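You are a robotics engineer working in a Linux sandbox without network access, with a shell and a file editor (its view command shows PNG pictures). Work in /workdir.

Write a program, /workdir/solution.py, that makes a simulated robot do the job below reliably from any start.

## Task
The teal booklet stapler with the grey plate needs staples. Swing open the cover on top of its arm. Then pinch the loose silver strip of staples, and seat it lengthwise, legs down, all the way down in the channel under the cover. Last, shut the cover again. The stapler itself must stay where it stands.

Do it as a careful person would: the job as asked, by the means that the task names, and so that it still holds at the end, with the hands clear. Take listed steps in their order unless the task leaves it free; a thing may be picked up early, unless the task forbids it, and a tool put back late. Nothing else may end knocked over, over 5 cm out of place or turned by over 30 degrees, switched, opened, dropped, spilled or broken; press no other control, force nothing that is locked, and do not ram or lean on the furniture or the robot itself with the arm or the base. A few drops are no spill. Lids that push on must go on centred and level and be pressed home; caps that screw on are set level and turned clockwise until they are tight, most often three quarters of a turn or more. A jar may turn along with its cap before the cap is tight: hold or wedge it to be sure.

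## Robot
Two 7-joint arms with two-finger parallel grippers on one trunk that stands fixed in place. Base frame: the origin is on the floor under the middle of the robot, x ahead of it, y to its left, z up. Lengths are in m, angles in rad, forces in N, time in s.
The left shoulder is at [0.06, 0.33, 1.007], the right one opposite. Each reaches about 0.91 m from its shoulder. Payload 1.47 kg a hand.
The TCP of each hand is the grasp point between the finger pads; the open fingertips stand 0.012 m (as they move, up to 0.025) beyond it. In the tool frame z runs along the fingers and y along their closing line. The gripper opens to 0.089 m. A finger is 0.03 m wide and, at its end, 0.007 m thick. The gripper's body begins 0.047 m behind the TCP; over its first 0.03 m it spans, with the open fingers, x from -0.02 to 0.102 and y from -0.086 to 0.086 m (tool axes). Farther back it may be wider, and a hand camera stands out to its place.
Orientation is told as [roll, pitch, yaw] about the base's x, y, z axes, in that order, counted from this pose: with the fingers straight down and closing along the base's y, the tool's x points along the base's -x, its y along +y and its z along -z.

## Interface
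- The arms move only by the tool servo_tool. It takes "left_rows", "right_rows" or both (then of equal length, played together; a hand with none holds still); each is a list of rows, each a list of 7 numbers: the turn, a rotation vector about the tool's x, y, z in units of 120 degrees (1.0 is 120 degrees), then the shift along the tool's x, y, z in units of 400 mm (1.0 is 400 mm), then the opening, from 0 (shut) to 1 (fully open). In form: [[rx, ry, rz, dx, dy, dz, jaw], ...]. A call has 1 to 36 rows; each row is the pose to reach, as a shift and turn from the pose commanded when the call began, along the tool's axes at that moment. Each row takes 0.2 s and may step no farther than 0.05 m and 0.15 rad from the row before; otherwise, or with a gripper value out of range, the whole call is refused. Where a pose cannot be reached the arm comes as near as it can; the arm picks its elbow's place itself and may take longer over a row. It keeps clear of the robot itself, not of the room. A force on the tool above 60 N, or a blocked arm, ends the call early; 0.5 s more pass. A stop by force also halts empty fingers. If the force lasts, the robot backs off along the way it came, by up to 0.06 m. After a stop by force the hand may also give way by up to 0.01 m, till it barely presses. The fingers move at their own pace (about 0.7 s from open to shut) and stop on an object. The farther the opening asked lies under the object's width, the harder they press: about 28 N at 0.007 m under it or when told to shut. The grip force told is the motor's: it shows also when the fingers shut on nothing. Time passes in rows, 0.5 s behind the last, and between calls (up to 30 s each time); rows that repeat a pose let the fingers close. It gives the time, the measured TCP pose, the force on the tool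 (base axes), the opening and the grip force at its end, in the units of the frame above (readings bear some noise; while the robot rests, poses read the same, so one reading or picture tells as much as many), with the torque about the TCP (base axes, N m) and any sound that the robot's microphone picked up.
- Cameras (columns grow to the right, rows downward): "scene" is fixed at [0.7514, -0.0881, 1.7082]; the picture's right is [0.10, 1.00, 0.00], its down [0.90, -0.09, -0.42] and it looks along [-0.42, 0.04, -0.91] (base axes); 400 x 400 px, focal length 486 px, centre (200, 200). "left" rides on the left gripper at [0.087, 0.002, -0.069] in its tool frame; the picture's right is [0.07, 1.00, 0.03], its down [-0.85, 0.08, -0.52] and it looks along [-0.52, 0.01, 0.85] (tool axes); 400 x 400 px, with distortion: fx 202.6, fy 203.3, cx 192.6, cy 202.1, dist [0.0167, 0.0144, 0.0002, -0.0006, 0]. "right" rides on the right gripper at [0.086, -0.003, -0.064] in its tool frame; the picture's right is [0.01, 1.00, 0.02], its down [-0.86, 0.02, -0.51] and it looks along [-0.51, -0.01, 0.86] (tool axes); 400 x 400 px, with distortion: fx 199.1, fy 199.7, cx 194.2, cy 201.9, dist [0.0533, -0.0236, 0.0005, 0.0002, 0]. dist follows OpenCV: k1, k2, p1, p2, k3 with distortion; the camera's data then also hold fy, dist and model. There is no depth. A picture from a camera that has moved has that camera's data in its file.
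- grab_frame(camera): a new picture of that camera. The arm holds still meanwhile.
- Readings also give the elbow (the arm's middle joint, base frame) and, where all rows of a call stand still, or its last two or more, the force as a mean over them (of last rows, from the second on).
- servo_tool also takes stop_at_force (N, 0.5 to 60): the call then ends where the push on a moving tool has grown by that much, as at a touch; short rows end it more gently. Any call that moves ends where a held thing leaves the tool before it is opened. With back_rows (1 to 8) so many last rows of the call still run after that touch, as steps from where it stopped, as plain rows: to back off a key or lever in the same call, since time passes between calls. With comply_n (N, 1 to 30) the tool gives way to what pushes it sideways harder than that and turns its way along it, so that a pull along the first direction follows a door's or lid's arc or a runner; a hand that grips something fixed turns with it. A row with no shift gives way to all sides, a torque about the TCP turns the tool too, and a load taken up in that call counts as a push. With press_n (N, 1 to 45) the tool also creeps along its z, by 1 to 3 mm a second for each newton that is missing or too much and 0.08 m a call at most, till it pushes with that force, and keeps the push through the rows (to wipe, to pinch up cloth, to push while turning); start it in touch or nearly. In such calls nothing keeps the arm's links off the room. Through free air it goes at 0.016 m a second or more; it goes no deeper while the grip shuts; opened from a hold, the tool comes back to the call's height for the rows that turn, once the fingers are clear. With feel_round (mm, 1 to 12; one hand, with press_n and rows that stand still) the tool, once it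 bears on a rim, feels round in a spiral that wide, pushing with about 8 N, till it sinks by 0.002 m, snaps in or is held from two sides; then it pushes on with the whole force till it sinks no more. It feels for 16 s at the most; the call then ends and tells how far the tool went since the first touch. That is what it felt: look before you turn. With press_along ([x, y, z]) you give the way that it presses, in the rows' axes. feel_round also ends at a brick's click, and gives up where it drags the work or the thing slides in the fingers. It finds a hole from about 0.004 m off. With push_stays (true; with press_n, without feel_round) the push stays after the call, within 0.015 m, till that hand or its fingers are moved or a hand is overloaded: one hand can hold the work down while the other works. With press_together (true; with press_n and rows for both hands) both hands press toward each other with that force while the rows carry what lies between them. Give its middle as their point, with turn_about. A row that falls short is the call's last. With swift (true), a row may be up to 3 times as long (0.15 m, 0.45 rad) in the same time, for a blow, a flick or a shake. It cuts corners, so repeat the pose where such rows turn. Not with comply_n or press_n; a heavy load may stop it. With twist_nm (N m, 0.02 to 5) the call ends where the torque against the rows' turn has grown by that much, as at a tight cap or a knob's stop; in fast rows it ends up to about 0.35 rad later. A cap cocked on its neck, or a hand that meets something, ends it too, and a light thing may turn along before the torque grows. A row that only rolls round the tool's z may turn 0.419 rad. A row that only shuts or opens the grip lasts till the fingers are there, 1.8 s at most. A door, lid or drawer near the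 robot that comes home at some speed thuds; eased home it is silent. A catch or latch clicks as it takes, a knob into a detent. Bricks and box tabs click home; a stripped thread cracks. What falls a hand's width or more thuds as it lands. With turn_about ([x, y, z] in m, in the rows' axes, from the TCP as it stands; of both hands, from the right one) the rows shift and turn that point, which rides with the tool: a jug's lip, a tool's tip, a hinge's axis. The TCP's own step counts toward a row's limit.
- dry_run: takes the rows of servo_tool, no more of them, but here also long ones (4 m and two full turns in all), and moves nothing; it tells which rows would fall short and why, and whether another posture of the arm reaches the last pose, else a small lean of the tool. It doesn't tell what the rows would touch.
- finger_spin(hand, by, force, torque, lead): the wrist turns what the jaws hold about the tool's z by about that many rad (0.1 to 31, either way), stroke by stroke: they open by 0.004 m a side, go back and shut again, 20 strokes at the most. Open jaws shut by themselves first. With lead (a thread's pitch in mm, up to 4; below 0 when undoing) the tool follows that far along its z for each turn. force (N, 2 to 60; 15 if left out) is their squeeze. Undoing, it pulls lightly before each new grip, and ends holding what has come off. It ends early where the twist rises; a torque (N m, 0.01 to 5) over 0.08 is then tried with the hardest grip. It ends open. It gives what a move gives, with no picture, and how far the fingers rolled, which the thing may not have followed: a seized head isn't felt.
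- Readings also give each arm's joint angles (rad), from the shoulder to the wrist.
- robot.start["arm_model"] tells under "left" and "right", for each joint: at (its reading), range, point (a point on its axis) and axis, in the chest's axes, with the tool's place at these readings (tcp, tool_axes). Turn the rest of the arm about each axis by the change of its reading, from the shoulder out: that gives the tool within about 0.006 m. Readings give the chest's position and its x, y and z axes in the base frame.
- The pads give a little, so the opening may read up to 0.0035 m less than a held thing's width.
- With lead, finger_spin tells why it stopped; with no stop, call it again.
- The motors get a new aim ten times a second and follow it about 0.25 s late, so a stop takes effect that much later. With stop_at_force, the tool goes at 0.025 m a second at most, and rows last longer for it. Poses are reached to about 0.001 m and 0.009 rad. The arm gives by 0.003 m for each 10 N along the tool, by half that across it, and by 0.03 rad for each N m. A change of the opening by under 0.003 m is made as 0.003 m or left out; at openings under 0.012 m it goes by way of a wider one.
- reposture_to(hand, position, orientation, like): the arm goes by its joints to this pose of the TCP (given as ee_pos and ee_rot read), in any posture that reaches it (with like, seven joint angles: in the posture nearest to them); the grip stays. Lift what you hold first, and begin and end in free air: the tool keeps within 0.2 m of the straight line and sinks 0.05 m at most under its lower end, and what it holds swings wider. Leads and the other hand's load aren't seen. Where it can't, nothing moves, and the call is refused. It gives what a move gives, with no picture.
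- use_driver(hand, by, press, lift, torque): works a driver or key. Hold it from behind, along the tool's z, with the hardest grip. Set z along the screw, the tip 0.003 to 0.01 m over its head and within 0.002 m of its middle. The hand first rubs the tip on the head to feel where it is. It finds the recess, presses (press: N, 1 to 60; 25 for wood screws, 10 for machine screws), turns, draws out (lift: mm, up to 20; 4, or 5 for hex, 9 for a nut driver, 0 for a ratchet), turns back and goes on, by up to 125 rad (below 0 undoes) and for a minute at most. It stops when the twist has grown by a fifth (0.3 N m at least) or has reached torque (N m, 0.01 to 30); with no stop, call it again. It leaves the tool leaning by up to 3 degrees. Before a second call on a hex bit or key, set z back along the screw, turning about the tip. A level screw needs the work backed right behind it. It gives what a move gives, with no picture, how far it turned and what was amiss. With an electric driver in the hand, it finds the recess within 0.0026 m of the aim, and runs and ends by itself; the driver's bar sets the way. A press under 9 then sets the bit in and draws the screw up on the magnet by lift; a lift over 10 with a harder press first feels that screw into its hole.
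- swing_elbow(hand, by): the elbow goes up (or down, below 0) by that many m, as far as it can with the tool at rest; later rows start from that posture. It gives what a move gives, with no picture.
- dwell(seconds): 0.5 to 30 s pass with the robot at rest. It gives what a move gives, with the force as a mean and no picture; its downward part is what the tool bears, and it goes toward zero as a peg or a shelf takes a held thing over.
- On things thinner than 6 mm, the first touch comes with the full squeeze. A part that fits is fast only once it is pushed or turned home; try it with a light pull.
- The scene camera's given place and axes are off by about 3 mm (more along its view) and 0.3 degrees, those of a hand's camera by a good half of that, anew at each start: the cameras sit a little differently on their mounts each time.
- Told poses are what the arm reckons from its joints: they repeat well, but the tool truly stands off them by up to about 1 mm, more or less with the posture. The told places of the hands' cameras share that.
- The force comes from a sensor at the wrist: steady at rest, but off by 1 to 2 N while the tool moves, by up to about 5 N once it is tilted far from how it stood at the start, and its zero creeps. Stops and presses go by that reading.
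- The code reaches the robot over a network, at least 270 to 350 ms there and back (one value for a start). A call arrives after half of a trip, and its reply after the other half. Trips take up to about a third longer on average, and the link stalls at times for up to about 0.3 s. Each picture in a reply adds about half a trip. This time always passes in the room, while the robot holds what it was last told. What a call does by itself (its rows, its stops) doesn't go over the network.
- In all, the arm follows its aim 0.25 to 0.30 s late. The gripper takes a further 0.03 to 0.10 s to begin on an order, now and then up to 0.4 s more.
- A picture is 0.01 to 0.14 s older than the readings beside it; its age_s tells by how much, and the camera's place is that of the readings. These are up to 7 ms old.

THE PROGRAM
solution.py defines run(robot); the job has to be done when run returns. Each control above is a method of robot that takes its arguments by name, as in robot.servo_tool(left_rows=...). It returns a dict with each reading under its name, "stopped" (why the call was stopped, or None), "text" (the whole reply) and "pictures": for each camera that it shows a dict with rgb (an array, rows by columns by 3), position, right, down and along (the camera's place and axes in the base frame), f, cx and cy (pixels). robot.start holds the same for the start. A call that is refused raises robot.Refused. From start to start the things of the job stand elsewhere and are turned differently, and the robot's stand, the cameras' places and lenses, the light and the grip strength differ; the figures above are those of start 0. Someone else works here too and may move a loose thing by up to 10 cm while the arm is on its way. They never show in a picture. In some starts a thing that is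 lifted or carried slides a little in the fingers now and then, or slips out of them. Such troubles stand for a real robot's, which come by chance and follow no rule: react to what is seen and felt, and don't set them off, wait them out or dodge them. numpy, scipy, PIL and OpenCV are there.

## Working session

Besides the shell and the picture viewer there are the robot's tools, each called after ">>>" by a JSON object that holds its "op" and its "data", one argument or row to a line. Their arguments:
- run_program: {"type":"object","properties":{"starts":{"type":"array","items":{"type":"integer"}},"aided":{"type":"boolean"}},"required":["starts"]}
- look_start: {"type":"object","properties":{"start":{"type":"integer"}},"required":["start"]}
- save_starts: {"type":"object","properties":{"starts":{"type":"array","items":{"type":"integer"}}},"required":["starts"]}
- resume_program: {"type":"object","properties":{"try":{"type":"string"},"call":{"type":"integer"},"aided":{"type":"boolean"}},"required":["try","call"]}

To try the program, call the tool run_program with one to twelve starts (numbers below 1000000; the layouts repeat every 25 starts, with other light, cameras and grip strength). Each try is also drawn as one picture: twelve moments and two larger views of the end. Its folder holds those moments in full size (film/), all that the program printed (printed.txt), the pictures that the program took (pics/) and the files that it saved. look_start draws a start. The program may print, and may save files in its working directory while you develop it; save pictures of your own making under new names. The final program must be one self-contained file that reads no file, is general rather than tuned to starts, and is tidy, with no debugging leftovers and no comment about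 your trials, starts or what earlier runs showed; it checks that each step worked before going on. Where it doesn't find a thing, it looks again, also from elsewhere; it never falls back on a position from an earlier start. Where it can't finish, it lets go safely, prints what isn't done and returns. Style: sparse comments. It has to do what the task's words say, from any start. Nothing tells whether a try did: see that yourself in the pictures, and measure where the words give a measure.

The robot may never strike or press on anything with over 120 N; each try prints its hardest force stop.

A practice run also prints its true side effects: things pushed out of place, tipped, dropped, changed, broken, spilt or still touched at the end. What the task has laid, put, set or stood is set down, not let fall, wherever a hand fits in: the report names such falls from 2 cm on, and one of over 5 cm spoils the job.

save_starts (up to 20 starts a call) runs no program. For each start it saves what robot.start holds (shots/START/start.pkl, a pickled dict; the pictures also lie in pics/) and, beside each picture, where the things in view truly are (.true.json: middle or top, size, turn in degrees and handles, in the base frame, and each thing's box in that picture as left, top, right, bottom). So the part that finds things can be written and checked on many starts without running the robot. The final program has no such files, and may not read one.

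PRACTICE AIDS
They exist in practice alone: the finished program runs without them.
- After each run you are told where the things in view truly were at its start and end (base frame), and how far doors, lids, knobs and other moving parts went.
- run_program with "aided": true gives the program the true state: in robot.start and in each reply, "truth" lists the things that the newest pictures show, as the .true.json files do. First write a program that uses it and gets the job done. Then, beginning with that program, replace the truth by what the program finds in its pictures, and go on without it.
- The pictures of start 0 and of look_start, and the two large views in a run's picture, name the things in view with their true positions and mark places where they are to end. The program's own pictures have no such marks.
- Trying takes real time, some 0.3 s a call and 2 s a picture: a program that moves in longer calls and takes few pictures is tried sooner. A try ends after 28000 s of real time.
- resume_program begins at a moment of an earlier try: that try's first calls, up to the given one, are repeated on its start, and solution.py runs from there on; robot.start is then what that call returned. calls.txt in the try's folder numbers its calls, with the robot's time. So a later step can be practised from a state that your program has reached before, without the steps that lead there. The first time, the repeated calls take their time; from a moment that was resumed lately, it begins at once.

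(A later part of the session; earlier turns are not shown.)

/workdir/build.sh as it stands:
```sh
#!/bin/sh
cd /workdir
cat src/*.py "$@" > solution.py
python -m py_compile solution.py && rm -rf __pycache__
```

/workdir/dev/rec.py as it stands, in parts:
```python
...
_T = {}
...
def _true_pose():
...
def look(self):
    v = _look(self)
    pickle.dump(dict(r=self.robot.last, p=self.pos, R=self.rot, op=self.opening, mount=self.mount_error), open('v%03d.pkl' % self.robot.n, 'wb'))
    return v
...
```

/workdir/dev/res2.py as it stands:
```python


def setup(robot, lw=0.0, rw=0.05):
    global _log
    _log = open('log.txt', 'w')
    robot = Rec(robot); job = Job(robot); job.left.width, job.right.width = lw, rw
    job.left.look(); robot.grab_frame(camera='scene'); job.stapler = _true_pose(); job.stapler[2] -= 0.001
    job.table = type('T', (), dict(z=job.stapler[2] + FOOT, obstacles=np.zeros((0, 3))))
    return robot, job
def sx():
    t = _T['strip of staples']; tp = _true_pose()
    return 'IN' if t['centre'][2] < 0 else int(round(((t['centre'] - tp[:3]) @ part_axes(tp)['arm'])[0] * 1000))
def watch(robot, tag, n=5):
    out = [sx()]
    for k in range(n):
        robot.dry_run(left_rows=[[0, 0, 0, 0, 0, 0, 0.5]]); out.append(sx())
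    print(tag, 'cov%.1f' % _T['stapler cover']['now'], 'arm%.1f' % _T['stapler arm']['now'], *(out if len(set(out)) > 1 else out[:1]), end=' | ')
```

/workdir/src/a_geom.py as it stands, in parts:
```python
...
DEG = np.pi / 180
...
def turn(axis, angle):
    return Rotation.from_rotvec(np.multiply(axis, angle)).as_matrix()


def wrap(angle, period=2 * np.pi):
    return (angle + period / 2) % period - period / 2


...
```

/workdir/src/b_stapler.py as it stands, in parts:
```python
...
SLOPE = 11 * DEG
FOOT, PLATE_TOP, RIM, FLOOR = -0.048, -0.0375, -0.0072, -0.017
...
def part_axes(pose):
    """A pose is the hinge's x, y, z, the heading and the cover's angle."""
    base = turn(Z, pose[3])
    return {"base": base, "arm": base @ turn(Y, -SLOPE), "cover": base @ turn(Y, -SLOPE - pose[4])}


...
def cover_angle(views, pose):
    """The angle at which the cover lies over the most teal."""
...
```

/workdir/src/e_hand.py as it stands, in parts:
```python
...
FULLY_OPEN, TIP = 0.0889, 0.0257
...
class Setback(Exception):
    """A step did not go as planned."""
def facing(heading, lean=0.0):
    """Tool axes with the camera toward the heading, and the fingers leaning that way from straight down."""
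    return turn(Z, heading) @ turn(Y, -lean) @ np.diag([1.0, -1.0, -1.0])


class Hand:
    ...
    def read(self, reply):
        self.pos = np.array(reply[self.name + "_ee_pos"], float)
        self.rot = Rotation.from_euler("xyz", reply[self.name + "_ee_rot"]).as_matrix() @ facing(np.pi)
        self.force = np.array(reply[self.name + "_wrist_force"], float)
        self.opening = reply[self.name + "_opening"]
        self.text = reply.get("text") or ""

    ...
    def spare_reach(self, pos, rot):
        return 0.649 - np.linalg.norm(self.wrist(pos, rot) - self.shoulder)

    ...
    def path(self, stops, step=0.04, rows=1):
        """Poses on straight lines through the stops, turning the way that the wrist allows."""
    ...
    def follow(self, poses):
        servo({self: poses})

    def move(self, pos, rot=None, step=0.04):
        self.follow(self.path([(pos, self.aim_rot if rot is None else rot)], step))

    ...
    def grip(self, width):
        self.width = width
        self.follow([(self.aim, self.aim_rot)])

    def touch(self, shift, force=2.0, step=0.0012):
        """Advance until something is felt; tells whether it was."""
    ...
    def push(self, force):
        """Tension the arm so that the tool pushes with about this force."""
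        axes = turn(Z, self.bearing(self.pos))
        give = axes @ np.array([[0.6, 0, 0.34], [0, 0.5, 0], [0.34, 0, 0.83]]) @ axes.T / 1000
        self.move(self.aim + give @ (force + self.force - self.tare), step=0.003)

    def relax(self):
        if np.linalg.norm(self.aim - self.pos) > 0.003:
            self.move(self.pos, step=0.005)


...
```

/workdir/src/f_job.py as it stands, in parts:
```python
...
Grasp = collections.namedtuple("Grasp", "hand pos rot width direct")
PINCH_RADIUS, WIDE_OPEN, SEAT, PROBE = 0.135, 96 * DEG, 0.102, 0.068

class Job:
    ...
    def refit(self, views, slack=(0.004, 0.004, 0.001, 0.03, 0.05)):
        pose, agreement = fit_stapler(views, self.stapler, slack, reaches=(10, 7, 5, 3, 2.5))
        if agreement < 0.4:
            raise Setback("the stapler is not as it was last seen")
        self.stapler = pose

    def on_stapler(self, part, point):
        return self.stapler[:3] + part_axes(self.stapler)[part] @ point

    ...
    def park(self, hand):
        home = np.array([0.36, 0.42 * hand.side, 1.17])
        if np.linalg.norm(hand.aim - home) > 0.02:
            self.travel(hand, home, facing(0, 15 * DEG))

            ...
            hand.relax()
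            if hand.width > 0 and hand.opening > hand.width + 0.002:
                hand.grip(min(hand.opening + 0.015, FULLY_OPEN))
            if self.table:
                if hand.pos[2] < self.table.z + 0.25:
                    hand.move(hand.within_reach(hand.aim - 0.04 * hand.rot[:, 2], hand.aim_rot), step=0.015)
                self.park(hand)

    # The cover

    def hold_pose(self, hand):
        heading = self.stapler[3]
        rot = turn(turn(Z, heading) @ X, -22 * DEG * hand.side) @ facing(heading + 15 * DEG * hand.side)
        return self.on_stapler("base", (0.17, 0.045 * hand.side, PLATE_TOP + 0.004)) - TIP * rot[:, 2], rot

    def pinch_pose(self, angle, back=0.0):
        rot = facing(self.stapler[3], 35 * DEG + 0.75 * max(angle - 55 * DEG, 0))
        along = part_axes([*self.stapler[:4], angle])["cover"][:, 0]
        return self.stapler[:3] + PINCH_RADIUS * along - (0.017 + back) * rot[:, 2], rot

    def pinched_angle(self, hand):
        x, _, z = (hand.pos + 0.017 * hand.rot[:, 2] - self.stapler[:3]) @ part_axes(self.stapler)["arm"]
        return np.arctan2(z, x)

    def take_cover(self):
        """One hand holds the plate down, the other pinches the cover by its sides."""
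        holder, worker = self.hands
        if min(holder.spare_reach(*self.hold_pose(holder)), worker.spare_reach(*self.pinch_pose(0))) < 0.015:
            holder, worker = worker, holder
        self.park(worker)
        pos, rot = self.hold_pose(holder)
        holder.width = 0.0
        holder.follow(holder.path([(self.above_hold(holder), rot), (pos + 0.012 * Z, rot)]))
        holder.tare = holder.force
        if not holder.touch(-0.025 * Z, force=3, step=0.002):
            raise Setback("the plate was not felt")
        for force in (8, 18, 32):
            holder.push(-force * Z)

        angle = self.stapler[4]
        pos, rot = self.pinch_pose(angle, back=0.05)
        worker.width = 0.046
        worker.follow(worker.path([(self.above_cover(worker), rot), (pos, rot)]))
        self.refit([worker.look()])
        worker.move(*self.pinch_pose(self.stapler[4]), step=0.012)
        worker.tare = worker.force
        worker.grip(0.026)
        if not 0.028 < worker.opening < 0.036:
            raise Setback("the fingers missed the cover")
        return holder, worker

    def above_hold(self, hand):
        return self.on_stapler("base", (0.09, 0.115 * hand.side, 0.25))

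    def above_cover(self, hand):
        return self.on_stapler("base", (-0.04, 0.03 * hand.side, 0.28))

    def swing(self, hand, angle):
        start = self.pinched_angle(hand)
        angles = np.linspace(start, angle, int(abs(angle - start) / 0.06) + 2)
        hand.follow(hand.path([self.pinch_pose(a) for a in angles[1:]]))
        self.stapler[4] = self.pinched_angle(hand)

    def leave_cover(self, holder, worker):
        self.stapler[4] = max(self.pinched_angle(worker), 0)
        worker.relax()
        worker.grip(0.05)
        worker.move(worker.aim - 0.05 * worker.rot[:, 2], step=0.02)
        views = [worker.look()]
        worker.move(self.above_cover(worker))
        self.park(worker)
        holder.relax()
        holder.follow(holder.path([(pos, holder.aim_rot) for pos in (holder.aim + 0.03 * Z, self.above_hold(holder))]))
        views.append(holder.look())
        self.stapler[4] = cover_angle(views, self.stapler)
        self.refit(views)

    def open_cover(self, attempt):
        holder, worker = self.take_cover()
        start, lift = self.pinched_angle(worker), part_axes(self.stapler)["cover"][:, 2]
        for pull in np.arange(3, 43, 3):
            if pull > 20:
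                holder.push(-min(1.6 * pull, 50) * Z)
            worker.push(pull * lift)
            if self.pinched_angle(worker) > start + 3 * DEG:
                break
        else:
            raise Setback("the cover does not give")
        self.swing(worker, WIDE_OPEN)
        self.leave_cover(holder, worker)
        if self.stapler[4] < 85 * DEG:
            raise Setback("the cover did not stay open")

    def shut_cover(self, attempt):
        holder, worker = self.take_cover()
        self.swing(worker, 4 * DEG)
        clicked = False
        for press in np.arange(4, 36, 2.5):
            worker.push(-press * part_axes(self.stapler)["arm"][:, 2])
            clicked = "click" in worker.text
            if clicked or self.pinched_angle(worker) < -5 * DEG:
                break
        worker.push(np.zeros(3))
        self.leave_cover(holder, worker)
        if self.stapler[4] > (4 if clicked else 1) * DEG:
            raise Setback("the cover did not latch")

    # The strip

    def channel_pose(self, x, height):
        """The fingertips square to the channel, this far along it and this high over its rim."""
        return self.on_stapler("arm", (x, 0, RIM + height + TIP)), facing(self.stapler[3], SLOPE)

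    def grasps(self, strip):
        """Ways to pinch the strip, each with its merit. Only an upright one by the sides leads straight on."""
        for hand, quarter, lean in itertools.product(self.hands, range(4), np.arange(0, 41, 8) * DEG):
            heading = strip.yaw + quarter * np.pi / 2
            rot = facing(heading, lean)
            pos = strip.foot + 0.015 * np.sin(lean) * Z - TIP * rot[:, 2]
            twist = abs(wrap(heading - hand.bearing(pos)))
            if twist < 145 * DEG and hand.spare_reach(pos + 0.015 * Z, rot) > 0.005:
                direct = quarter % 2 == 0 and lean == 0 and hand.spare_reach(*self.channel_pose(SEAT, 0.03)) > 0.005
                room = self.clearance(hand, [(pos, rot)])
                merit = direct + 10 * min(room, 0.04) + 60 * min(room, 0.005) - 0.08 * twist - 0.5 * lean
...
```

>>> {"op": "resume_program", "data": {
  "try": "054_start11",
  "call": 81,
  "aided": true
}}

```text
start 11: the program ran to its end; ended at 186 s after 45 calls; force stops 0; side effects: stapler is still touched; picture: runs/056_start11/film.png
truly, at the start (base frame, m): stapler cover middle [0.58, -0.014, 0.864], turned to -0.0 degrees (shut 0.0, open 100.0); strip of staples middle [0.526, 0.299, 0.803], turned -11.0 degrees; stapler magazine top [0.589, -0.011, 0.848], turned 110.0 degrees; stapler arm middle [0.589, -0.011, 0.847], turned to -0.0 degrees (shut 0.0, open 11.0)
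truly, at the end (base frame, m): stapler cover middle [0.488, -0.046, 0.924], turned to 93.6 degrees (shut 0.0, open 100.0); strip of staples middle [0.597, -0.007, 0.852], turned 17.0 degrees; stapler magazine top [0.589, -0.01, 0.848], turned 109.0 degrees; booklet stapler middle [0.618, 0.0, 0.831], turned 109.0 degrees; stapler arm middle [0.589, -0.01, 0.847], turned to -0.0 degrees (shut 0.0, open 11.0); pencil middle [0.879, 0.095, 0.804], turned 16.0 degrees; pencil middle [0.899, 0.146, 0.804], turned 22.0 degrees; pencil middle [0.869, 0.22, 0.804], turned -11.0 degrees; tag punch middle [0.821, -0.129, 0.825], turned -85.0 degrees; tag punch lever middle [0.859, -0.125, 0.861], turned to -0.0 degrees (shut 0.0, open 22.0); treat pouch middle [0.794, 0.324, 0.805]; treat pouch middle [0.938, 0.339, 0.805]; small parcel middle [0.785, 0.454, 0.833], turned 6.0 degrees; book middle [0.575, 0.491, 0.922], turned -62.0 degrees
truly, parts that move: stapler cover turns from 0 (shut) to 100 (open) degrees: -0 at the start, -0 to 93.9 on the way, 93.6 at the end; stapler arm turns from 0 (shut) to 11 (open) degrees: -0 at the start, -0 to -0 on the way, -0 at the end; tag punch lever turns from 0 (shut) to 22 (open) degrees: -0 at the start, -0 to -0 on the way, -0 at the end
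held cov93.8 arm-0.0 94 | w0.040 0.0396 0.0 cov93.9 arm-0.0 94 | w0.036 0.0355 0.1 cov93.9 arm-0.0 94 | w0.033 0.0328 1.3 cov93.9 arm-0.0 94 | w0.030 0.0320 18.4 cov93.6 arm-0.0 94 | w0.046 0.0456 0.1 cov93.7 arm-0.0 94 | hard cov93.5 arm-0.0 95 | open cov93.6 arm-0.0 95 |
```

```bash
cd /workdir && tail -n 12 runs/038_start3/solution.py | cut -c1-250; echo; tail -n 14 runs/048_start3/solution.py | cut -c1-250; ./build.sh dev/rec.py
```

```text
    for k in range(8):
        L.go(p + 0.012 * X, step=0.004); a = dry(); L.go(p, step=0.004)
        if dry() > a - 3: break
    watch(L.go(L.cp + 0.03 * UP), 2)
    L.go(piv + S @ [0.14, 0.16, 0.1], ori(yaw - D(60), D(25))); watch(L.snap('e'), 1)
    RH = ori(yaw, D(20))
    push = lambda a: piv + S @ rot(Y, -a - inc) @ [0.135, 0, 0.007] - RH @ [0.015, 0, 0.0257]
    H.go(push(a0 + D(15)) + 0.1 * UP, RH, jaw=0); H.go(push(a0 + D(15))); H.go(push(a0 + D(5)))
    for k in range(12):
        r = H.go(push(a0 + D(4 - k)), step=0.0004); print(truth(r)['stapler cover']['now'], pos(r), end='; ')
    for k in range(6):
        r = H.go(push(a0 + D(-18 - 10 * k)), step=0.002); print(truth(r)['stapler cover']['now'], pos(r), end='; ')

    tip = lambda x, z: piv + Q @ [x, 0, z] - 0.0255 * R[:, 2]
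    def at(a, back=0.0):
        R = ori(yaw, D(35) + max(0, a - D(55)) * 0.75)
        return piv + S @ rot(Y, -a - inc) @ [0.135, 0, 0] - (back + 0.017) * R[:, 2], R
    def swing(a, b, dn=0.06, **kw):
        n = max(2, int(abs(b - a) / dn) + 1)
        return H.play([(*at(x), H.jaw) for x in np.linspace(a, b, n + 1)[1:]] + [(*at(b), H.jaw)] * 2, tag='sw%.1f' % np.degrees(b), **kw)
    R = ori(yaw, inc - D(2))
    L.go(tip(0.113, -0.002), R)
    L.go(tip(0.113, -0.02), step=0.001, stop_at_force=2, tag='rim'); p0 = L.cp.copy()
    dn = -0.03 * UP + 0.003 * S[:, 1]; j = 0.017 / 0.0889
    r = L.play([(p0, R, j), (p0 + dn, R, j)], tag='rel'); print(truth(r).get('stapler arm', {}).get('now'), r['time']); watch(r, 4)
    L.snap('k')
    watch(L.go(p0 + 0.015 * UP, step=0.05, tag='up'), 6)
```

>>> {"op": "run_program", "data": {
  "starts": [3,2],
  "aided": true
}}

```text
start 3: the program ran to its end; ended at 213 s after 109 calls; force stops 0; side effects: none; picture: runs/057_start3/film.png
truly, at the start (base frame, m): stapler cover middle [0.502, 0.011, 0.869], turned to -0.0 degrees (shut 0.0, open 100.0); strip of staples middle [0.465, 0.22, 0.808], turned 164.0 degrees; stapler magazine top [0.511, 0.012, 0.852], turned 93.0 degrees; stapler arm middle [0.511, 0.012, 0.851], turned to -0.0 degrees (shut 0.0, open 11.0); tumbler middle [0.555, -0.251, 0.851], turned 178.0 degrees
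truly, at the end (base frame, m): stapler cover middle [0.505, 0.01, 0.869], turned to -0.0 degrees (shut 0.0, open 100.0); stapler magazine top [0.514, 0.011, 0.852], turned 94.0 degrees; tumbler middle [0.555, -0.251, 0.851], turned 178.0 degrees
truly, parts that move: stapler cover turns from 0 (shut) to 100 (open) degrees: -0 at the start, -0 to 96.8 on the way, -0 at the end; stapler arm turns from 0 (shut) to 11 (open) degrees: -0 at the start, -0 to -0 on the way, -0 at the end; embosser lever turns from 0 (shut) to 20 (open) degrees: -0 at the start, -0 to -0 on the way, -0 at the end; tag punch lever turns from 0 (shut) to 22 (open) degrees: -0 at the start, -0 to -0 on the way, -0 at the end; postal scale tare button slides from 0 (shut) to 2 (open) mm: -0 at the start, -0 to -0 on the way, -0 at the end; bag sealer arm turns from 0 (shut) to 20 (open) degrees: -0 at the start, -0 to -0 on the way, -0 at the end; label printer print button slides from 0 (shut) to 2 (open) mm: -0 at the start, -0 to -0 on the way, -0 at the end; label printer power switch slides from 0 (shut) to 14 (open) mm: 0 at the start, 0 to 0 on the way, 0 at the end
probe True -0.012008367650210515
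The stapler is loaded and shut.

start 2: the program ran to its end; ended at 337 s after 181 calls; force stops 0; side effects: none; picture: runs/057_start2/film.png
truly, at the start (base frame, m): stapler cover middle [0.574, -0.035, 0.883], turned to 17.4 degrees (shut 0.0, open 100.0); strip of staples middle [0.562, 0.23, 0.8], turned -40.0 degrees; stapler magazine top [0.592, -0.032, 0.844], turned 98.0 degrees; stapler arm middle [0.592, -0.032, 0.843], turned to -0.0 degrees (shut 0.0, open 11.0); bottle of craft paint middle [0.64, -0.235, 0.847], turned -174.0 degrees
truly, at the end (base frame, m): stapler cover middle [0.586, -0.033, 0.861], turned to -0.0 degrees (shut 0.0, open 100.0); stapler magazine top [0.596, -0.031, 0.844], turned 100.0 degrees; blank mug middle [0.63, 0.416, 0.844], turned 1.0 degrees
truly, parts that move: stapler cover turns from 0 (shut) to 100 (open) degrees: 17.4 at the start, -0 to 100 on the way, -0 at the end; stapler arm turns from 0 (shut) to 11 (open) degrees: -0 at the start, -0 to 6.9 on the way, -0 at the end; postal scale tare button slides from 0 (shut) to 2 (open) mm: -0 at the start, -0 to -0 on the way, -0 at the end; tag punch lever turns from 0 (shut) to 22 (open) degrees: -0 at the start, -0 to -0 on the way, -0 at the end; embosser lever turns from 0 (shut) to 20 (open) degrees: -0 at the start, -0 to -0 on the way, -0 at the end
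probe True -0.011719376084758025
Could not shut the cover: the cover did not latch.
Could not shut the cover: the cover did not latch.
The stapler is loaded and shut.
```

```bash
cd /workdir && for r in runs/057_*; do echo $r; grep -E "lay_in/(touch|grip)|lay_in l|check_seated/touch" $r/log.txt | sed 's/  */ /g' | cut -c1-170; tail -n 1 $r/log.txt | cut -c1-170; done
```

```text
runs/057_start2
71 t125.3 seat_strip/lay_in/touch l14 p[602.5 -31.4 881.9] f[-0.1 0.2 0.4] op0.0127 cov100 strip@[103 -1 -6] yaw8 tilt11 ## stopped in row 9 (left hand): the force on the
72 t127.0 seat_strip/lay_in/grip l1 p[602.4 -31.6 881.9] f[-0.3 0.3 0.3] op0.0180 cov100 strip@[ 66 0 -14] yaw9 tilt11
73 t128.7 seat_strip/lay_in l4 p[594.7 -32.1 920.2] f[-0.1 0.1 -0.3] op0.0180 cov100 strip@[ 29 0 -14] yaw9 tilt11
79 t138.6 seat_strip/check_seated/touch l23 p[570.7 -35.9 870.5] f[-0.5 -0.1 0.4] op0.0000 cov100 strip@[ 29 0 -14] yaw8 tilt10 ## stopped in row 18 (left hand): the forc
181 t336.6 withdraw/park/travel l18 p[ 360.8  421.5 1168.8] f[-0.1  0.2 -0.1] op0.0000 cov-0 strip@[ 28  -1 -14] yaw11 tilt11
runs/057_start3
74 t143.1 seat_strip/lay_in/touch l14 p[523.3 12. 890.4] f[-0.1 -0.2 0.8] op0.0127 cov97 strip@[102 -1 -7] yaw-177 tilt11 ## stopped in row 8 (left hand): the force on th
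75 t144.3 seat_strip/lay_in/grip l1 p[523.3 12.1 890.5] f[0. 0.2 0.4] op0.0173 cov97 strip@[ 65 -1 -15] yaw-175 tilt11
76 t146.2 seat_strip/lay_in l5 p[515.7 12.2 929.9] f[ 0. -0.1 0.1] op0.0173 cov97 strip@[ 29 -2 -15] yaw-177 tilt11
81 t155.1 seat_strip/check_seated/touch l23 p[490.3 9.9 879.2] f[-0.1 0.3 0.5] op0.0000 cov97 strip@[ 29 -2 -15] yaw-177 tilt11 ## stopped in row 19 (left hand): the forc
109 t212.9 withdraw/park/travel l16 p[ 359.7  420.  1169.1] f[0.1 0.2 0.1] op0.0000 cov-0 strip@[ 29  -1 -15] yaw-176 tilt11
```

```bash
cd /workdir && sed -n '/^88 /,/^112 /p' runs/057_start2/log.txt | sed 's/  */ /g; s/strip@.*tilt[0-9]*//' | cut -c1-150; cat >> dev/res2.py <<'E'
def away(job):
    for h in sorted(job.hands, key=lambda h: -h.pos[2]):
        h.relax(); h.move(h.aim + [-0.02, 0, 0.08]); h.move(np.array([0.3, 0.6 * h.side, 1.25]), facing(h.side * 90 * DEG, 10 * DEG))
E
cat > dev/x2.py <<'E'
def run(robot):
    robot, job = setup(robot, 0.008); L_, R_ = job.hands
    n = part_axes(job.stapler)['arm'][:, 2]; L_.tare = L_.force; p0 = L_.aim
    for f in (10, 20, 27, 31):
        L_.push(-f * n)
    watch(robot, 'dip', 1)
    p1 = L_.aim; L_.width = 0.0175; L_.move(p1 - 0.002 * n, step=0.0007); watch(robot, 'rel %.4f' % L_.opening, 6)
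    for s in np.linspace(0.1, 1.1, 11):
        L_.move(p1 + s * (p0 - p1), step=0.0004); watch(robot, 'f%.0f %.4f' % (L_.force[2], L_.opening), 3)
    L_.move(p0 + 0.02 * n, step=0.003); watch(robot, 'off', 3)
    away(job)
E
./build.sh dev/rec.py dev/res2.py dev/x2.py
```

```text
88 t156.8 shut_cover/take_cover grab_frame cov100 
 fit [509.9 -44.9 844.1 7.9 100.4] d [ 3.1 -0.4 0.3 0. 0.1] ag 0.69 err [ 3.9 0.1 0.1 -0. 0.4]
89 t159.3 shut_cover/take_cover r5 p[445. -52.7 977.4] f[ 0. 0.6 -0.2] op0.0465 cov100 
90 t161.1 shut_cover/take_cover/grip r1 p[445.4 -53.2 977.7] f[-0.6 0.6 2. ] op0.0320 cov100 
91 t167.6 shut_cover/swing r28 p[627.2 -27.1 893.8] f[-6.9 -2.2 -0.2] op0.0320 cov5 
92 t169.1 shut_cover/push r3 p[627.2 -27.4 892.8] f[3. 3.4 2.5] op0.0320 cov4 
93 t170.1 shut_cover/push r1 p[627.8 -27.4 891.2] f[1.6 2.6 2.2] op0.0320 cov4 
94 t171.4 shut_cover/push r2 p[628.4 -27.3 888.1] f[1.3 0.3 4.4] op0.0320 cov2 
95 t172.6 shut_cover/push r2 p[628.3 -27.1 887.5] f[0.8 0.8 8.5] op0.0320 cov2 
96 t173.9 shut_cover/push r2 p[628.5 -27.3 886.8] f[-1.7 -0.7 12.8] op0.0320 cov2 arm0 
97 t175.0 shut_cover/push r1 p[628.6 -27.1 885.8] f[-1.9 0.4 13.2] op0.0320 cov2 arm0 
98 t176.2 shut_cover/push r2 p[629. -27.2 883.8] f[-0.7 0.9 14.9] op0.0320 cov2 arm1 
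99 t177.5 shut_cover/push r2 p[629.9 -27.1 881.5] f[ 0.9 2.1 16.8] op0.0320 cov2 arm2 
100 t178.8 shut_cover/push r2 p[630.7 -26.9 878.8] f[-1.9 0.6 17.9] op0.0320 cov2 arm3 
101 t180.2 shut_cover/push r2 p[631.1 -27. 875.8] f[-0.1 1.5 20.3] op0.0320 cov2 arm4 
102 t181.4 shut_cover/push r2 p[631.9 -26.7 872.6] f[-1.4 0.7 22.3] op0.0320 cov2 arm5 
103 t182.7 shut_cover/push r2 p[632.5 -26.7 868.6] f[-2.2 1.2 24.3] op0.0320 cov2 arm7 
104 t185.2 shut_cover/push r8 p[632. -26.5 877.4] f[-11.7 -3.9 14.1] op0.0320 cov2 arm3 
105 t186.7 shut_cover/leave_cover/relax r3 p[630.8 -26.7 884. ] f[-9.4 -5.9 7.8] op0.0320 cov2 arm1 
106 t189.3 shut_cover/leave_cover/grip r1 p[630.3 -26.8 885.6] f[0.3 0.4 0.5] op0.0495 cov3 
107 t190.9 shut_cover/leave_cover r3 p[603.3 -30.3 920.2] f[0.1 0.2 0.3] op0.0495 cov3 
108 t190.9 shut_cover/leave_cover grab_frame cov3 
109 t193.6 shut_cover/leave_cover r7 p[ 473.4 -80.2 1125. ] f[0.5 0. 0. ] op0.0495 cov3 
110 t197.7 shut_cover/leave_cover/park/travel r15 p[ 360.1 -420.5 1170.8] f[0.4 0.2 0.6] op0.0495 cov3 
111 t199.8 shut_cover/leave_cover/relax l6 p[666.6 35.2 834. ] f[0.8 1. 1.8] op0.0000 cov3 
112 t203.1 shut_cover/leave_cover l8 p[ 582.5 80.1 1092.9] f[-0.2 -0.1 -0.3] op0.0000 cov3 
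```

>>> {"op": "resume_program", "data": {
  "try": "057_start3",
  "call": 74,
  "aided": true
}}

```text
start 3: the program crashed; ended at 186 s after 51 calls; force stops 0; side effects: stapler arm is still touched; picture: runs/058_start3/film.png
truly, at the start (base frame, m): stapler cover middle [0.502, 0.011, 0.869], turned to -0.0 degrees (shut 0.0, open 100.0); strip of staples middle [0.465, 0.22, 0.808], turned 164.0 degrees; stapler magazine top [0.511, 0.012, 0.852], turned 93.0 degrees; stapler arm middle [0.511, 0.012, 0.851], turned to -0.0 degrees (shut 0.0, open 11.0); tumbler middle [0.555, -0.251, 0.851], turned 178.0 degrees
truly, at the end (base frame, m): stapler cover middle [0.4, 0.007, 0.927], turned to 97.5 degrees (shut 0.0, open 100.0); strip of staples middle [0.499, 0.012, 0.852], turned -177.0 degrees; stapler magazine top [0.513, 0.012, 0.852], turned 93.0 degrees; stapler arm middle [0.513, 0.012, 0.851], turned to -0.0 degrees (shut 0.0, open 11.0); booklet stapler middle [0.544, 0.014, 0.836], turned 93.0 degrees; tumbler middle [0.555, -0.251, 0.851], turned 178.0 degrees; tag punch middle [0.763, -0.137, 0.83], turned -75.0 degrees; pencil middle [0.806, 0.156, 0.808], turned -15.0 degrees; pencil middle [0.833, 0.119, 0.808], turned -15.0 degrees; pencil middle [0.786, 0.223, 0.808], turned -3.0 degrees; treat pouch middle [0.716, 0.348, 0.809]
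truly, parts that move: stapler cover turns from 0 (shut) to 100 (open) degrees: -0 at the start, -0 to 97.5 on the way, 97.5 at the end; stapler arm turns from 0 (shut) to 11 (open) degrees: -0 at the start, -0 to 2.6 on the way, -0 at the end; embosser lever turns from 0 (shut) to 20 (open) degrees: -0 at the start, -0 to -0 on the way, -0 at the end; tag punch lever turns from 0 (shut) to 22 (open) degrees: -0 at the start, -0 to -0 on the way, -0 at the end; postal scale tare button slides from 0 (shut) to 2 (open) mm: -0 at the start, -0 to -0 on the way, -0 at the end; sharpener shavings drawer slides from 0 (shut) to 70 (open) mm: 0 at the start, 0 to 0 on the way, 0 at the end
dip cov96.7 arm2.1 100 | rel 0.0216 cov97.2 arm2.6 101 | f26 0.0156 cov97.3 arm1.8 101 | f23 0.0156 cov97.3 arm1.2 101 | f21 0.0156 cov97.3 arm0.8 101 | f18 0.0151 cov97.3 arm0.4 100 | f15 0.0151 cov97.3 arm-0.0 101 | f12 0.0151 cov97.4 arm-0.0 101 | f8 0.0149 cov97.4 arm-0.0 101 | f5 0.0144 cov97.4 arm-0.0 101 | f3 0.0139 cov97.5 arm-0.0 101 | Traceback (most recent call last):
  File "<frozen runpy>", line 203, in _run_module_as_main
  File "<frozen runpy>", line 88, in _run_code
  File "solution.py", line 1066, in run
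    L_.move(p1 + s * (p0 - p1), step=0.0004); watch(robot, 'f%.0f %.4f' % (L_.force[2], L_.opening), 3)
    ~~~~~~~^^^^^^^^^^^^^^^^^^^^^^^^^^^^^^^^^
  File "solution.py", line 573, in move
    self.follow(self.path([(pos, self.aim_rot if rot is None else rot)], step))
    ~~~~~~~~~~~^^^^^^^^^^^^^^^^^^^^^^^^^^^^^^^^^^^^^^^^^^^^^^^^^^^^^^^^^^^^^^^^
  File "solution.py", line 570, in follow
    servo({self: poses})
    ~~~~~^^^^^^^^^^^^^^^
  File "solution.py", line 620, in servo
    raise Setback(trouble)
<run_path>.Setback: stopped in row 2 (left hand): the held thing left the tool; the commanded pose is now the measured one
```

```bash
cd /workdir && grep -E "(open|shut)_cover/push" runs/057_start2/log.txt | sed 's/  */ /g; s/strip.*tilt[0-9]*//; s/t[0-9.]* \(....\)_cover.push r[0-9]* p\[[^]]*\]/\1/; s/op0.0320//' | tr '\n' '|' | cut -c1-3000; echo; grep -E "(open|shut)_cover/push" runs/057_start3/log.txt | sed 's/  */ /g; s/strip.*tilt[0-9]*//; s/t[0-9.]* \(....\)_cover.push r[0-9]* p\[[^]]*\]/\1/; s/op0.0320//' | tr '\n' '|'; grep "fit" runs/057_start3/log.txt | sed 's/  */ /g'
```

```text
39 open f[-2.8 -1.4 -4. ]  cov17 |40 open f[-0.9 -0.2 -3.2]  cov18 |41 open f[-1.7 0. -3.7]  cov19 |42 open f[-1.5 -1.6 -4. ]  cov21 |92 shut f[3. 3.4 2.5]  cov4 |93 shut f[1.6 2.6 2.2]  cov4 |94 shut f[1.3 0.3 4.4]  cov2 |95 shut f[0.8 0.8 8.5]  cov2 |96 shut f[-1.7 -0.7 12.8]  cov2 arm0 |97 shut f[-1.9 0.4 13.2]  cov2 arm0 |98 shut f[-0.7 0.9 14.9]  cov2 arm1 |99 shut f[ 0.9 2.1 16.8]  cov2 arm2 |100 shut f[-1.9 0.6 17.9]  cov2 arm3 |101 shut f[-0.1 1.5 20.3]  cov2 arm4 |102 shut f[-1.4 0.7 22.3]  cov2 arm5 |103 shut f[-2.2 1.2 24.3]  cov2 arm7 |104 shut f[-11.7 -3.9 14.1]  cov2 arm3 |125 shut f[4.9 2. 2.8]  cov4 |126 shut f[1.3 0. 3.1]  cov3 |127 shut f[0.3 0.7 7. ]  cov2 |128 shut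 f[-1. -0.5 10.2]  cov2 |129 shut f[-0.3 -0.4 12.4]  cov2 |130 shut f[-0.8 0. 14. ]  cov2 arm0 |131 shut f[ 0. 0. 15.4]  cov2 arm1 |132 shut f[-0.3 0.8 16.7]  cov2 arm2 |133 shut f[ 0.1 0.8 18.2]  cov2 arm3 |134 shut f[-0.7 0.2 19.9]  cov2 arm4 |135 shut f[ 0.2 2. 22.4]  cov2 arm5 |136 shut f[-1.4 0.6 24.7]  cov2 arm7 |137 shut f[-10.8 -4. 13.5]  cov2 arm3 |158 shut f[2.4 0.5 1.1]  cov3 |159 shut f[ 1.4 -0.5 4.5]  cov2 |160 shut f[-2.3 -2.3 8.5]  cov2 |161 shut f[ 0.7 -0.3 9.9]  cov2 |162 shut f[-2.5 -2.4 12.5]  cov2 arm0 |163 shut f[ 1.1 0.4 14.4]  cov2 arm0 |164 shut f[-1.1 0.3 14.8]  cov2 arm1 |165 shut f[-0.3 0.9 16.7]  cov2 arm2 |166 shut f[-0.5 0.3 18.2]  cov2 arm3 |167 shut f[-0.2 0.3 20.3]  cov2 arm4 |168 shut f[-0.7 1.1 22.1]  cov2 arm5 |169 shut f[-1. 0.4 24.3]  cov2 arm7 |170 shut f[-1.3 0.7 24.3]  cov-0 arm7  ## heard: click|171 shut f[-10.3 -4.1 13.3]  cov-0 arm3 |

39 open f[ 2. 0.9 -2.6] op0.0319 cov0 |40 open f[-3.5 -3.5 -3.9] op0.0319 cov1 |41 open f[2.2 0.2 1.1] op0.0319 cov2 |42 open f[-6.3 -4.7 -3.1] op0.0319 cov5 |94 shut f[5.2 4.4 2. ] op0.0319 cov5 |95 shut f[3.6 3.2 0.8] op0.0319 cov3 |96 shut f[2.9 1.8 3.5] op0.0319 cov2 |97 shut f[4.1 3. 5.1] op0.0319 cov1 |98 shut f[ 1.1 0.8 10.2] op0.0319 cov-0  ## heard: click|99 shut f[1.9 0.2 0.9] op0.0319 cov-0 | fit [425.9 7.1 854. 3.1 -0.6] d [ 0.6 2.5 -6. -0.9 -0.6] ag 0.65 err [ 0.9 0.1 1. 0.1 -0.6]
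 fit [426.9 7.1 853.7 3. -1.2] d [ 0.9 0.1 -0.3 -0.1 -0.5] ag 0.68 err [ 1.9 0.1 0.7 0. -1.2]
 fit [425.8 7.5 853.9 2.7 96.3] d [-1. 0.3 0.2 -0.3 -0.7] ag 0.59 err [-0.2 0.5 0.9 -0.6 -0.4]
 fit [426.5 7.1 853.3 2.9 96.3] d [ 0.7 -0.4 -0.6 0.2 -0. ] ag 0.79 err [ 0.5 0.1 0.3 -0.4 -0.4]
 fit [426.4 6.9 852.8 3. 96.3] d [-0.1 -0.2 -0.5 0. 0. ] ag 0.77 err [ 0.4 -0.1 -0.2 -0.4 -0.4]
 fit [431.3 7.2 853.3 3.3 98. ] d [4.9 0.2 0.5 0.3 1.7] ag 0.68 err [ 5.3 0.2 0.3 -0.1 1.2]
 fit [430.2 5.6 853.4 3.7 1.4] d [-1.1 -1.5 0.1 0.5 -0.6] ag 0.57 err [ 2.2 0.6 0.4 -0.1 1.4]
```

```bash
cd /workdir && python - <<'E'
p='/workdir/src/f_job.py'; s=open(p).read()
a=s.index("    # The cover\n"); b=s.index("    # The strip\n")
s=s[:a]+'''    # The cover

    def hold_pose(self, hand):
        heading = self.stapler[3]
        rot = turn(turn(Z, heading) @ X, -22 * DEG * hand.side) @ facing(heading + 15 * DEG * hand.side)
        return self.on_stapler("base", (0.17, 0.045 * hand.side, PLATE_TOP + 0.004)) - TIP * rot[:, 2], rot

    def cover_axes(self, angle):
        return part_axes([*self.stapler[:4], angle])["cover"]

    def pinch_pose(self, angle, back=0.0):
        rot = facing(self.stapler[3], 35 * DEG + 0.75 * max(angle - 55 * DEG, 0))
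        return self.stapler[:3] + LEVER * self.cover_axes(angle)[:, 0] - (0.017 + back) * rot[:, 2], rot

    def pinched_angle(self, hand):
        x, _, z = (hand.pos + 0.017 * hand.rot[:, 2] - self.stapler[:3]) @ self.cover_axes(0)
        return np.arctan2(z, x)

    def stroke_pose(self, angle):
        """The shut fingertips lying against the top of the cover."""
        rot, axes = facing(self.stapler[3], 35 * DEG), self.cover_axes(angle)
        tip = axes @ (LEVER, 0, 0.0065 + 0.015 * abs(rot[:, 0] @ axes[:, 2]))
        return self.stapler[:3] + tip - TIP * rot[:, 2], rot

    def above_hold(self, hand):
        return self.on_stapler("base", (0.09, 0.115 * hand.side, 0.25))

    def above_cover(self, hand):
        return self.on_stapler("base", (-0.08, 0.03 * hand.side, 0.27))

    def hold_plate(self):
        """One hand presses the plate down. Returns that hand and the free one."""
        holder, worker = self.hands
        if min(holder.spare_reach(*self.hold_pose(holder)), worker.spare_reach(*self.pinch_pose(0))) < 0.015:
            holder, worker = worker, holder
        self.park(worker)
        pos, rot = self.hold_pose(holder)
        holder.width = 0.0
        holder.follow(holder.path([(self.above_hold(holder), rot), (pos + 0.012 * Z, rot)]))
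        holder.tare = holder.force
        if not holder.touch(-0.025 * Z, force=3, step=0.002):
            raise Setback("the plate was not felt")
        for force in (8, 18, 32):
            holder.push(-force * Z)
        return holder, worker

    def let_go(self, holder, worker):
        """Take the hands off, and see how the cover stands."""
        worker.move(worker.aim - 0.05 * worker.rot[:, 2], step=0.02)
        views = [worker.look()]
        worker.move(self.above_cover(worker))
        self.park(worker)
        holder.relax()
        holder.follow(holder.path([(pos, holder.aim_rot) for pos in (holder.aim + 0.03 * Z, self.above_hold(holder))]))
        views.append(holder.look())
        self.stapler[4] = cover_angle(views, self.stapler)
        self.refit(views)

    def open_cover(self, attempt):
        holder, worker = self.hold_plate()
        pos, rot = self.pinch_pose(self.stapler[4], back=0.05)
        worker.width = 0.046
        worker.follow(worker.path([(self.above_cover(worker), rot), (pos, rot)]))
        self.refit([worker.look()])
        worker.move(*self.pinch_pose(self.stapler[4]), step=0.012)
        worker.tare = worker.force
        worker.grip(0.027)
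        if not 0.029 < worker.opening < 0.036:
            raise Setback("the fingers missed the cover")

        start = self.pinched_angle(worker)
        for pull in np.arange(3, 43, 3):
            if pull > 20:
                holder.push(-min(1.6 * pull, 50) * Z)
            worker.push(pull * self.cover_axes(start)[:, 2])
            if self.pinched_angle(worker) > start + 3 * DEG:
                break
        else:
            raise Setback("the cover does not give")
        worker.follow(worker.path(map(self.pinch_pose, np.linspace(self.pinched_angle(worker), WIDE_OPEN, 28)[1:])))
        self.stapler[4] = self.pinched_angle(worker)
        worker.relax()
        worker.grip(0.05)
        self.let_go(holder, worker)
        if self.stapler[4] < 85 * DEG:
            raise Setback("the cover did not stay open")

    def shut_cover(self, attempt):
        holder, worker = self.hold_plate()
        start = self.stapler[4] + 6 * DEG
        pos, rot = self.stroke_pose(start + 6 * DEG)
        worker.width = 0.0
        worker.follow(worker.path([(self.above_cover(worker), rot), (pos + 0.05 * Z, rot), self.stroke_pose(start)]))
        worker.tare = worker.force
        worker.follow(worker.path(map(self.stroke_pose, np.arange(3 * DEG, start, 3 * DEG)[::-1])))
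        clicked = "click" in worker.text
        for press in np.arange(6, 46, 3):
            if clicked:
                break
            worker.push(-press * self.cover_axes(0)[:, 2])
            clicked = "click" in worker.text
        worker.move(*self.stroke_pose(5 * DEG), step=0.004)
        self.stapler[4] = 0.0
        self.let_go(holder, worker)
        if self.stapler[4] > (4 if clicked else 1) * DEG:
            raise Setback("the cover did not latch")

'''+s[b:]
s=s.replace("PINCH_RADIUS","LEVER")
open(p,'w').write(s)
p='/workdir/src/e_hand.py'; s=open(p).read()
s=s.replace('''        self.move(self.aim + give @ (force + self.force - self.tare), step=0.003)
''','''        poses = self.path([(self.aim + give @ (force + self.force - self.tare), self.aim_rot)], step=0.003)
        self.follow(poses + 3 * poses[-1:])
''')
open(p,'w').write(s)
E
cat > dev/sh.py <<'E'
import sys,re
# usage: sh.py run pattern [first last]
L=open(f'/workdir/runs/{sys.argv[1]}/log.txt').read().split('\n')
pat=sys.argv[2] if len(sys.argv)>2 else '.'; a,b=(map(int,sys.argv[3:5]) if len(sys.argv)>4 else (29,9999))
n=0; last=''
for l in L:
    if l and l[0].isdigit(): n=int(l.split()[0])
    if not(a<=n<=b and re.search(pat,l)): continue
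    l=re.sub(r' +',' ',l).replace('[ ','[').replace(' ]',']')
    l=re.sub(r'^(\d+) t(\d+)\.\d (\S*/)?(\w+/\w+)',r'\1 t\2 \4',l).replace('grab_frame','').replace('the force on the tool changed by as much as was asked','force')
    l=re.sub(r'; the command.*','',l)
    m=re.search(r' strip[@\[].*tilt\d+',l)
    if m:
        if m.group()==last: l=l.replace(last,'')
        last=m.group()
    print(l)
E
./build.sh dev/rec.py
```

```text
(no output)
```

>>> {"op": "run_program", "data": {
  "starts": [28,11],
  "aided": true
}}

```text
start 28: the program ran to its end; ended at 195 s after 97 calls; force stops 0; side effects: none; picture: runs/059_start28/film.png
truly, at the start (base frame, m): stapler cover middle [0.502, 0.011, 0.869], turned to -0.0 degrees (shut 0.0, open 100.0); strip of staples middle [0.465, 0.22, 0.808], turned 164.0 degrees; stapler magazine top [0.511, 0.012, 0.852], turned 93.0 degrees; stapler arm middle [0.511, 0.012, 0.851], turned to -0.0 degrees (shut 0.0, open 11.0)
truly, at the end (base frame, m): stapler cover middle [0.502, 0.011, 0.869], turned to -0.0 degrees (shut 0.0, open 100.0); stapler magazine top [0.511, 0.012, 0.852], turned 93.0 degrees; tumbler middle [0.555, -0.251, 0.851], turned 178.0 degrees
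truly, parts that move: stapler cover turns from 0 (shut) to 100 (open) degrees: -0 at the start, -0 to 96.1 on the way, -0 at the end; stapler arm turns from 0 (shut) to 11 (open) degrees: -0 at the start, -0 to -0 on the way, -0 at the end; embosser lever turns from 0 (shut) to 20 (open) degrees: -0 at the start, -0 to -0 on the way, -0 at the end; tag punch lever turns from 0 (shut) to 22 (open) degrees: -0 at the start, -0 to -0 on the way, -0 at the end; postal scale tare button slides from 0 (shut) to 2 (open) mm: -0 at the start, -0 to -0 on the way, -0 at the end
probe True -0.011602854939297406
The stapler is loaded and shut.

start 11: the program ran to its end; ended at 196 s after 97 calls; force stops 0; side effects: none; picture: runs/059_start11/film.png
truly, at the start (base frame, m): stapler cover middle [0.58, -0.014, 0.864], turned to -0.0 degrees (shut 0.0, open 100.0); strip of staples middle [0.526, 0.299, 0.803], turned -11.0 degrees; stapler magazine top [0.589, -0.011, 0.848], turned 110.0 degrees; stapler arm middle [0.589, -0.011, 0.847], turned to -0.0 degrees (shut 0.0, open 11.0)
truly, at the end (base frame, m): stapler cover middle [0.58, -0.014, 0.864], turned to -0.0 degrees (shut 0.0, open 100.0); stapler magazine top [0.589, -0.011, 0.848], turned 110.0 degrees; book middle [0.575, 0.491, 0.922], turned -62.0 degrees
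truly, parts that move: stapler cover turns from 0 (shut) to 100 (open) degrees: -0 at the start, -0 to 97.3 on the way, -0 at the end; stapler arm turns from 0 (shut) to 11 (open) degrees: -0 at the start, -0 to -0 on the way, -0 at the end; postal scale tare button slides from 0 (shut) to 2 (open) mm: -0 at the start, -0 to -0 on the way, -0 at the end; tag punch lever turns from 0 (shut) to 22 (open) degrees: -0 at the start, -0 to -0 on the way, -0 at the end; embosser lever turns from 0 (shut) to 20 (open) degrees: -0 at the start, -0 to -0 on the way, -0 at the end
probe True -0.011644705388161557
The stapler is loaded and shut.
```

```bash
cd /workdir && for r in 059_start28 059_start11; do echo $r; python dev/sh.py $r "lay_in/grip|lay_in l|seated/touch|shut_cover( |/push|/let)"; done
```

```text
059_start28
70 t131 lay_in/grip l1 p[520.4 12.7 888.5] f[-0.6 -0.2 0.7] op0.0173 cov96 strip@[95 0 -14] yaw180 tilt11
71 t133 seat_strip/lay_in l4 p[513.6 13.7 928.] f[-0.1 0.2 0.3] op0.0173 cov96
76 t141 check_seated/touch l23 p[488.3 11.7 877.3] f[-0.4 0.1 0.5] op0.0000 cov96 ## stopped in row 17 (left hand): force
84 t161.1 shut_cover r15 p[338.4 3. 987.6] f[2.4 0. -1.8] op0.0000 cov96
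85 t168.6 shut_cover r33 p[536.6 14.4 915.7] f[1.8 -0.5 0.1] op0.0000 cov2
86 t170 shut_cover/push r5 p[536.6 14.4 915.] f[3.1 -0.1 3.4] op0.0000 cov2
87 t172 shut_cover/push r4 p[537.4 14.3 913.] f[1.8 0.6 4.1] op0.0000 cov1
88 t174 shut_cover/push r5 p[537.8 14.2 911.] f[3. 1. 6.8] op0.0000 cov-0 ## heard: click
89 t175.8 shut_cover r4 p[535.6 14.2 918.6] f[2.4 0.1 -1.6] op0.0000 cov-0
90 t177 shut_cover/let_go r3 p[506.5 12.6 959.7] f[2. 0.1 -1.6] op0.0000 cov-0
91 t177 shut_cover/let_go  cov-0
92 t180 shut_cover/let_go r6 p[345.6 -26.5 1119.8] f[2.5 -0.2 -1.3] op0.0000 cov-0
93 t184 park/travel r17 p[360.2 -421.2 1169.4] f[0.8 0.3 -0.6] op0.0000 cov-0
94 t186 let_go/relax l6 p[590.8 74. 841.] f[-0.8 -1. 2.6] op0.0000 cov-0
95 t189 shut_cover/let_go l8 p[508.5 128. 1099.9] f[-0.6 0.1 0.4] op0.0000 cov-0 strip[77769 27050 -99992] yaw180 tilt11
96 t189 shut_cover/let_go  cov-0
059_start11
70 t133 lay_in/grip l1 p[598.4 -7.5 885.2] f[-0.5 -0.2 0.5] op0.0172 cov97 strip@[96 0 -14] yaw20 tilt11
71 t135 seat_strip/lay_in l4 p[590.4 -10. 923.3] f[-0.4 -0.2 -0.5] op0.0172 cov97
77 t145 check_seated/touch l23 p[567.2 -18.6 873.6] f[-0.6 0. 0.3] op0.0000 cov97 strip@[96 0 -15] yaw20 tilt11 ## stopped in row 17 (left hand): force
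85 t165.3 shut_cover r14 p[424.1 -68.2 983.8] f[-0.3 0.7 0.6] op0.0000 cov97 strip@[96 0 -14] yaw20 tilt11
86 t172.9 shut_cover r33 p[612.5 -1. 912.9] f[-1. 0.7 0.7] op0.0000 cov2
87 t174 shut_cover/push r5 p[612.1 -1.4 911.1] f[1.7 1.7 5.1] op0.0000 cov2
88 t176 shut_cover/push r4 p[612.6 -1.4 908.7] f[0.5 2.2 5.2] op0.0000 cov0 ## heard: click
89 t178.1 shut_cover r3 p[610.8 -2.1 915.9] f[-0.1 1.4 0.1] op0.0000 cov-0
90 t179 shut_cover/let_go r3 p[584.2 -11.6 957.2] f[-0.3 1.3 0.2] op0.0000 cov-0
91 t179 shut_cover/let_go  cov-0
92 t182 shut_cover/let_go r6 p[439.9 -94.7 1116.9] f[-0.2 1.4 0.2] op0.0000 cov-0
93 t186 park/travel r15 p[359.4 -421.1 1169.3] f[-0.3 0.2 0.5] op0.0000 cov-0
94 t188 let_go/relax l6 p[647.9 68.6 837.7] f[0.6 -0.3 1.1] op0.0000 cov-0 strip@[95 1 -13] yaw20 tilt11
95 t191 shut_cover/let_go l8 p[552.4 99.9 1095.7] f[-0.4 -0.3 -0.8] op0.0000 cov-0 strip[78031 26486 -99997] yaw20 tilt11
96 t191 shut_cover/let_go  cov-0
```

```bash
cd /workdir && python dev/sh.py 057_start3 . 81 84; cat >> dev/res2.py <<'E'
def s3():
    t = _T['strip of staples']; tp = _true_pose(); q = np.round((t['centre'] - tp[:3]) @ part_axes(tp)['arm'] * 1000)
    return '%d/%d/%d,%d' % (*q, round(wrap(t['yaw'] * DEG - tp[3], np.pi) / DEG))
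def edge_pose(job, x, z, lean, y=0.0):
    rot = facing(job.stapler[3], lean); s = -1 if lean < SLOPE - 0.01 else 0
    return job.on_stapler('arm', (x, y, z)) - rot @ [0.015 * s * -1, 0, TIP], rot
E
python - <<'E'
import numpy as np,sys
sys.path.insert(0,'/workdir/dev')
from data import *
exec(open('/workdir/src/e_hand.py').read())
for l in (35,-5):
    R=facing(0,l*DEG); print(l,R[:,0],R[:,2], part_axes([0,0,0,0,0])['arm'][:,2]@R[:,0])
E
```

```text
81 t155 check_seated/touch l23 p[490.3 9.9 879.2] f[-0.1 0.3 0.5] op0.0000 cov97 strip@[29 -2 -15] yaw-177 tilt11 ## stopped in row 19 (left hand): force
82 t156 seat_strip/check_seated l3 p[486.6 10.6 903.5] f[0. 0. 0.4] op0.0000 cov97
83 t157 seat_strip/check_seated l1 p[518. 12.1 919.3] f[-0.1 -0.1 0.2] op0.0000 cov97
84 t161 shut_cover/take_cover l13 p[593.8 71.4 855.2] f[0.1 0. 0.3] op0.0000 cov97
35 [0.8192 0.     0.5736] [ 0.5736  0.     -0.8192] 0.4067366430758002
-5 [ 0.9962  0.     -0.0872] [-0.0872  0.     -0.9962] -0.2756373558169992
```

```bash
cd /workdir && cat > dev/x3.py <<'E'
def run(robot):
    robot, job = setup(robot, 0.0); H, R_ = job.hands
    A = part_axes(job.stapler)['arm']; ex, ey, n = A.T; lean = 2 * DEG
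    def fetch(press=0.002, dy=0.0):
        H.move(*edge_pose(job, max(sx(), 29) / 1000 + 0.02, 0.002, lean), step=0.02); H.tare = H.force
        H.touch(-0.02 * n, force=2, step=0.001)
        H.move(H.aim - press * n); f = A.T @ (H.force - H.tare)
        H.move(H.aim + (0.105 - sx() / 1000) * ex + dy * ey, step=0.006)
        print('\n', np.round(f, 1), np.round(A.T @ (H.force - H.tare), 1), s3(), end=' ')
    for step, dy in ((0.0001, 0), (0.0003, 0), (0.002, 0), (0.02, 0), (0.0001, 0.002), (0.0003, -0.002)):
        fetch(dy=dy)
        H.move(H.aim + 0.0035 * n, step=step); watch(robot, 'up%g' % step, 4)
        H.move(H.aim + 0.012 * n, step=0.003); watch(robot, s3(), 3)
    away(job)
E
./build.sh dev/rec.py dev/res2.py dev/x3.py
```

```text
(no output)
```

>>> {"op": "resume_program", "data": {
  "try": "057_start3",
  "call": 83,
  "aided": true
}}

```text
start 3: the program ran to its end; ended at 281 s after 84 calls; force stops 0; side effects: none; picture: runs/060_start3/film.png
truly, at the start (base frame, m): stapler cover middle [0.502, 0.011, 0.869], turned to -0.0 degrees (shut 0.0, open 100.0); strip of staples middle [0.465, 0.22, 0.808], turned 164.0 degrees; stapler magazine top [0.511, 0.012, 0.852], turned 93.0 degrees; stapler arm middle [0.511, 0.012, 0.851], turned to -0.0 degrees (shut 0.0, open 11.0); tumbler middle [0.555, -0.251, 0.851], turned 178.0 degrees
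truly, at the end (base frame, m): stapler cover middle [0.401, 0.006, 0.927], turned to 96.9 degrees (shut 0.0, open 100.0); strip of staples middle [0.457, 0.007, 0.844], turned -177.0 degrees; stapler magazine top [0.513, 0.012, 0.852], turned 93.0 degrees
truly, parts that move: stapler cover turns from 0 (shut) to 100 (open) degrees: -0 at the start, -0 to 96.9 on the way, 96.9 at the end; stapler arm turns from 0 (shut) to 11 (open) degrees: -0 at the start, -0 to -0 on the way, -0 at the end

 [-0.9  0.9  4.2] [-0.2 -0.2  0.1] 29/-2/-15,0 up0.0001 cov96.7 arm-0.0 29 | 29/-2/-15,0 cov96.7 arm-0.0 29 | 
 [-0.3  0.7  3.4] [-0.3  0.1 -0.4] 29/-2/-15,0 up0.0003 cov96.8 arm-0.0 29 | 29/-2/-15,0 cov96.8 arm-0.0 29 | 
 [-0.2  0.8  3.8] [ 0.2  0.1 -0. ] 29/-2/-15,0 up0.002 cov96.8 arm-0.0 29 | 29/-2/-15,0 cov96.8 arm-0.0 29 | 
 [-0.9 -0.4  3.6] [-0.  -0.4 -0.1] 29/-2/-15,0 up0.02 cov96.8 arm-0.0 29 | 29/-2/-15,0 cov96.8 arm-0.0 29 | 
 [-0.2  0.8  3.8] [-0.1 -0.1 -0.2] 29/-2/-15,0 up0.0001 cov96.8 arm-0.0 29 | 29/-2/-15,0 cov96.8 arm-0.0 29 | 
 [-0.3  0.5  3.6] [-0.2 -0.4  0. ] 29/-2/-15,0 up0.0003 cov96.9 arm-0.0 29 | 29/-2/-15,0 cov96.9 arm-0.0 29 |
```

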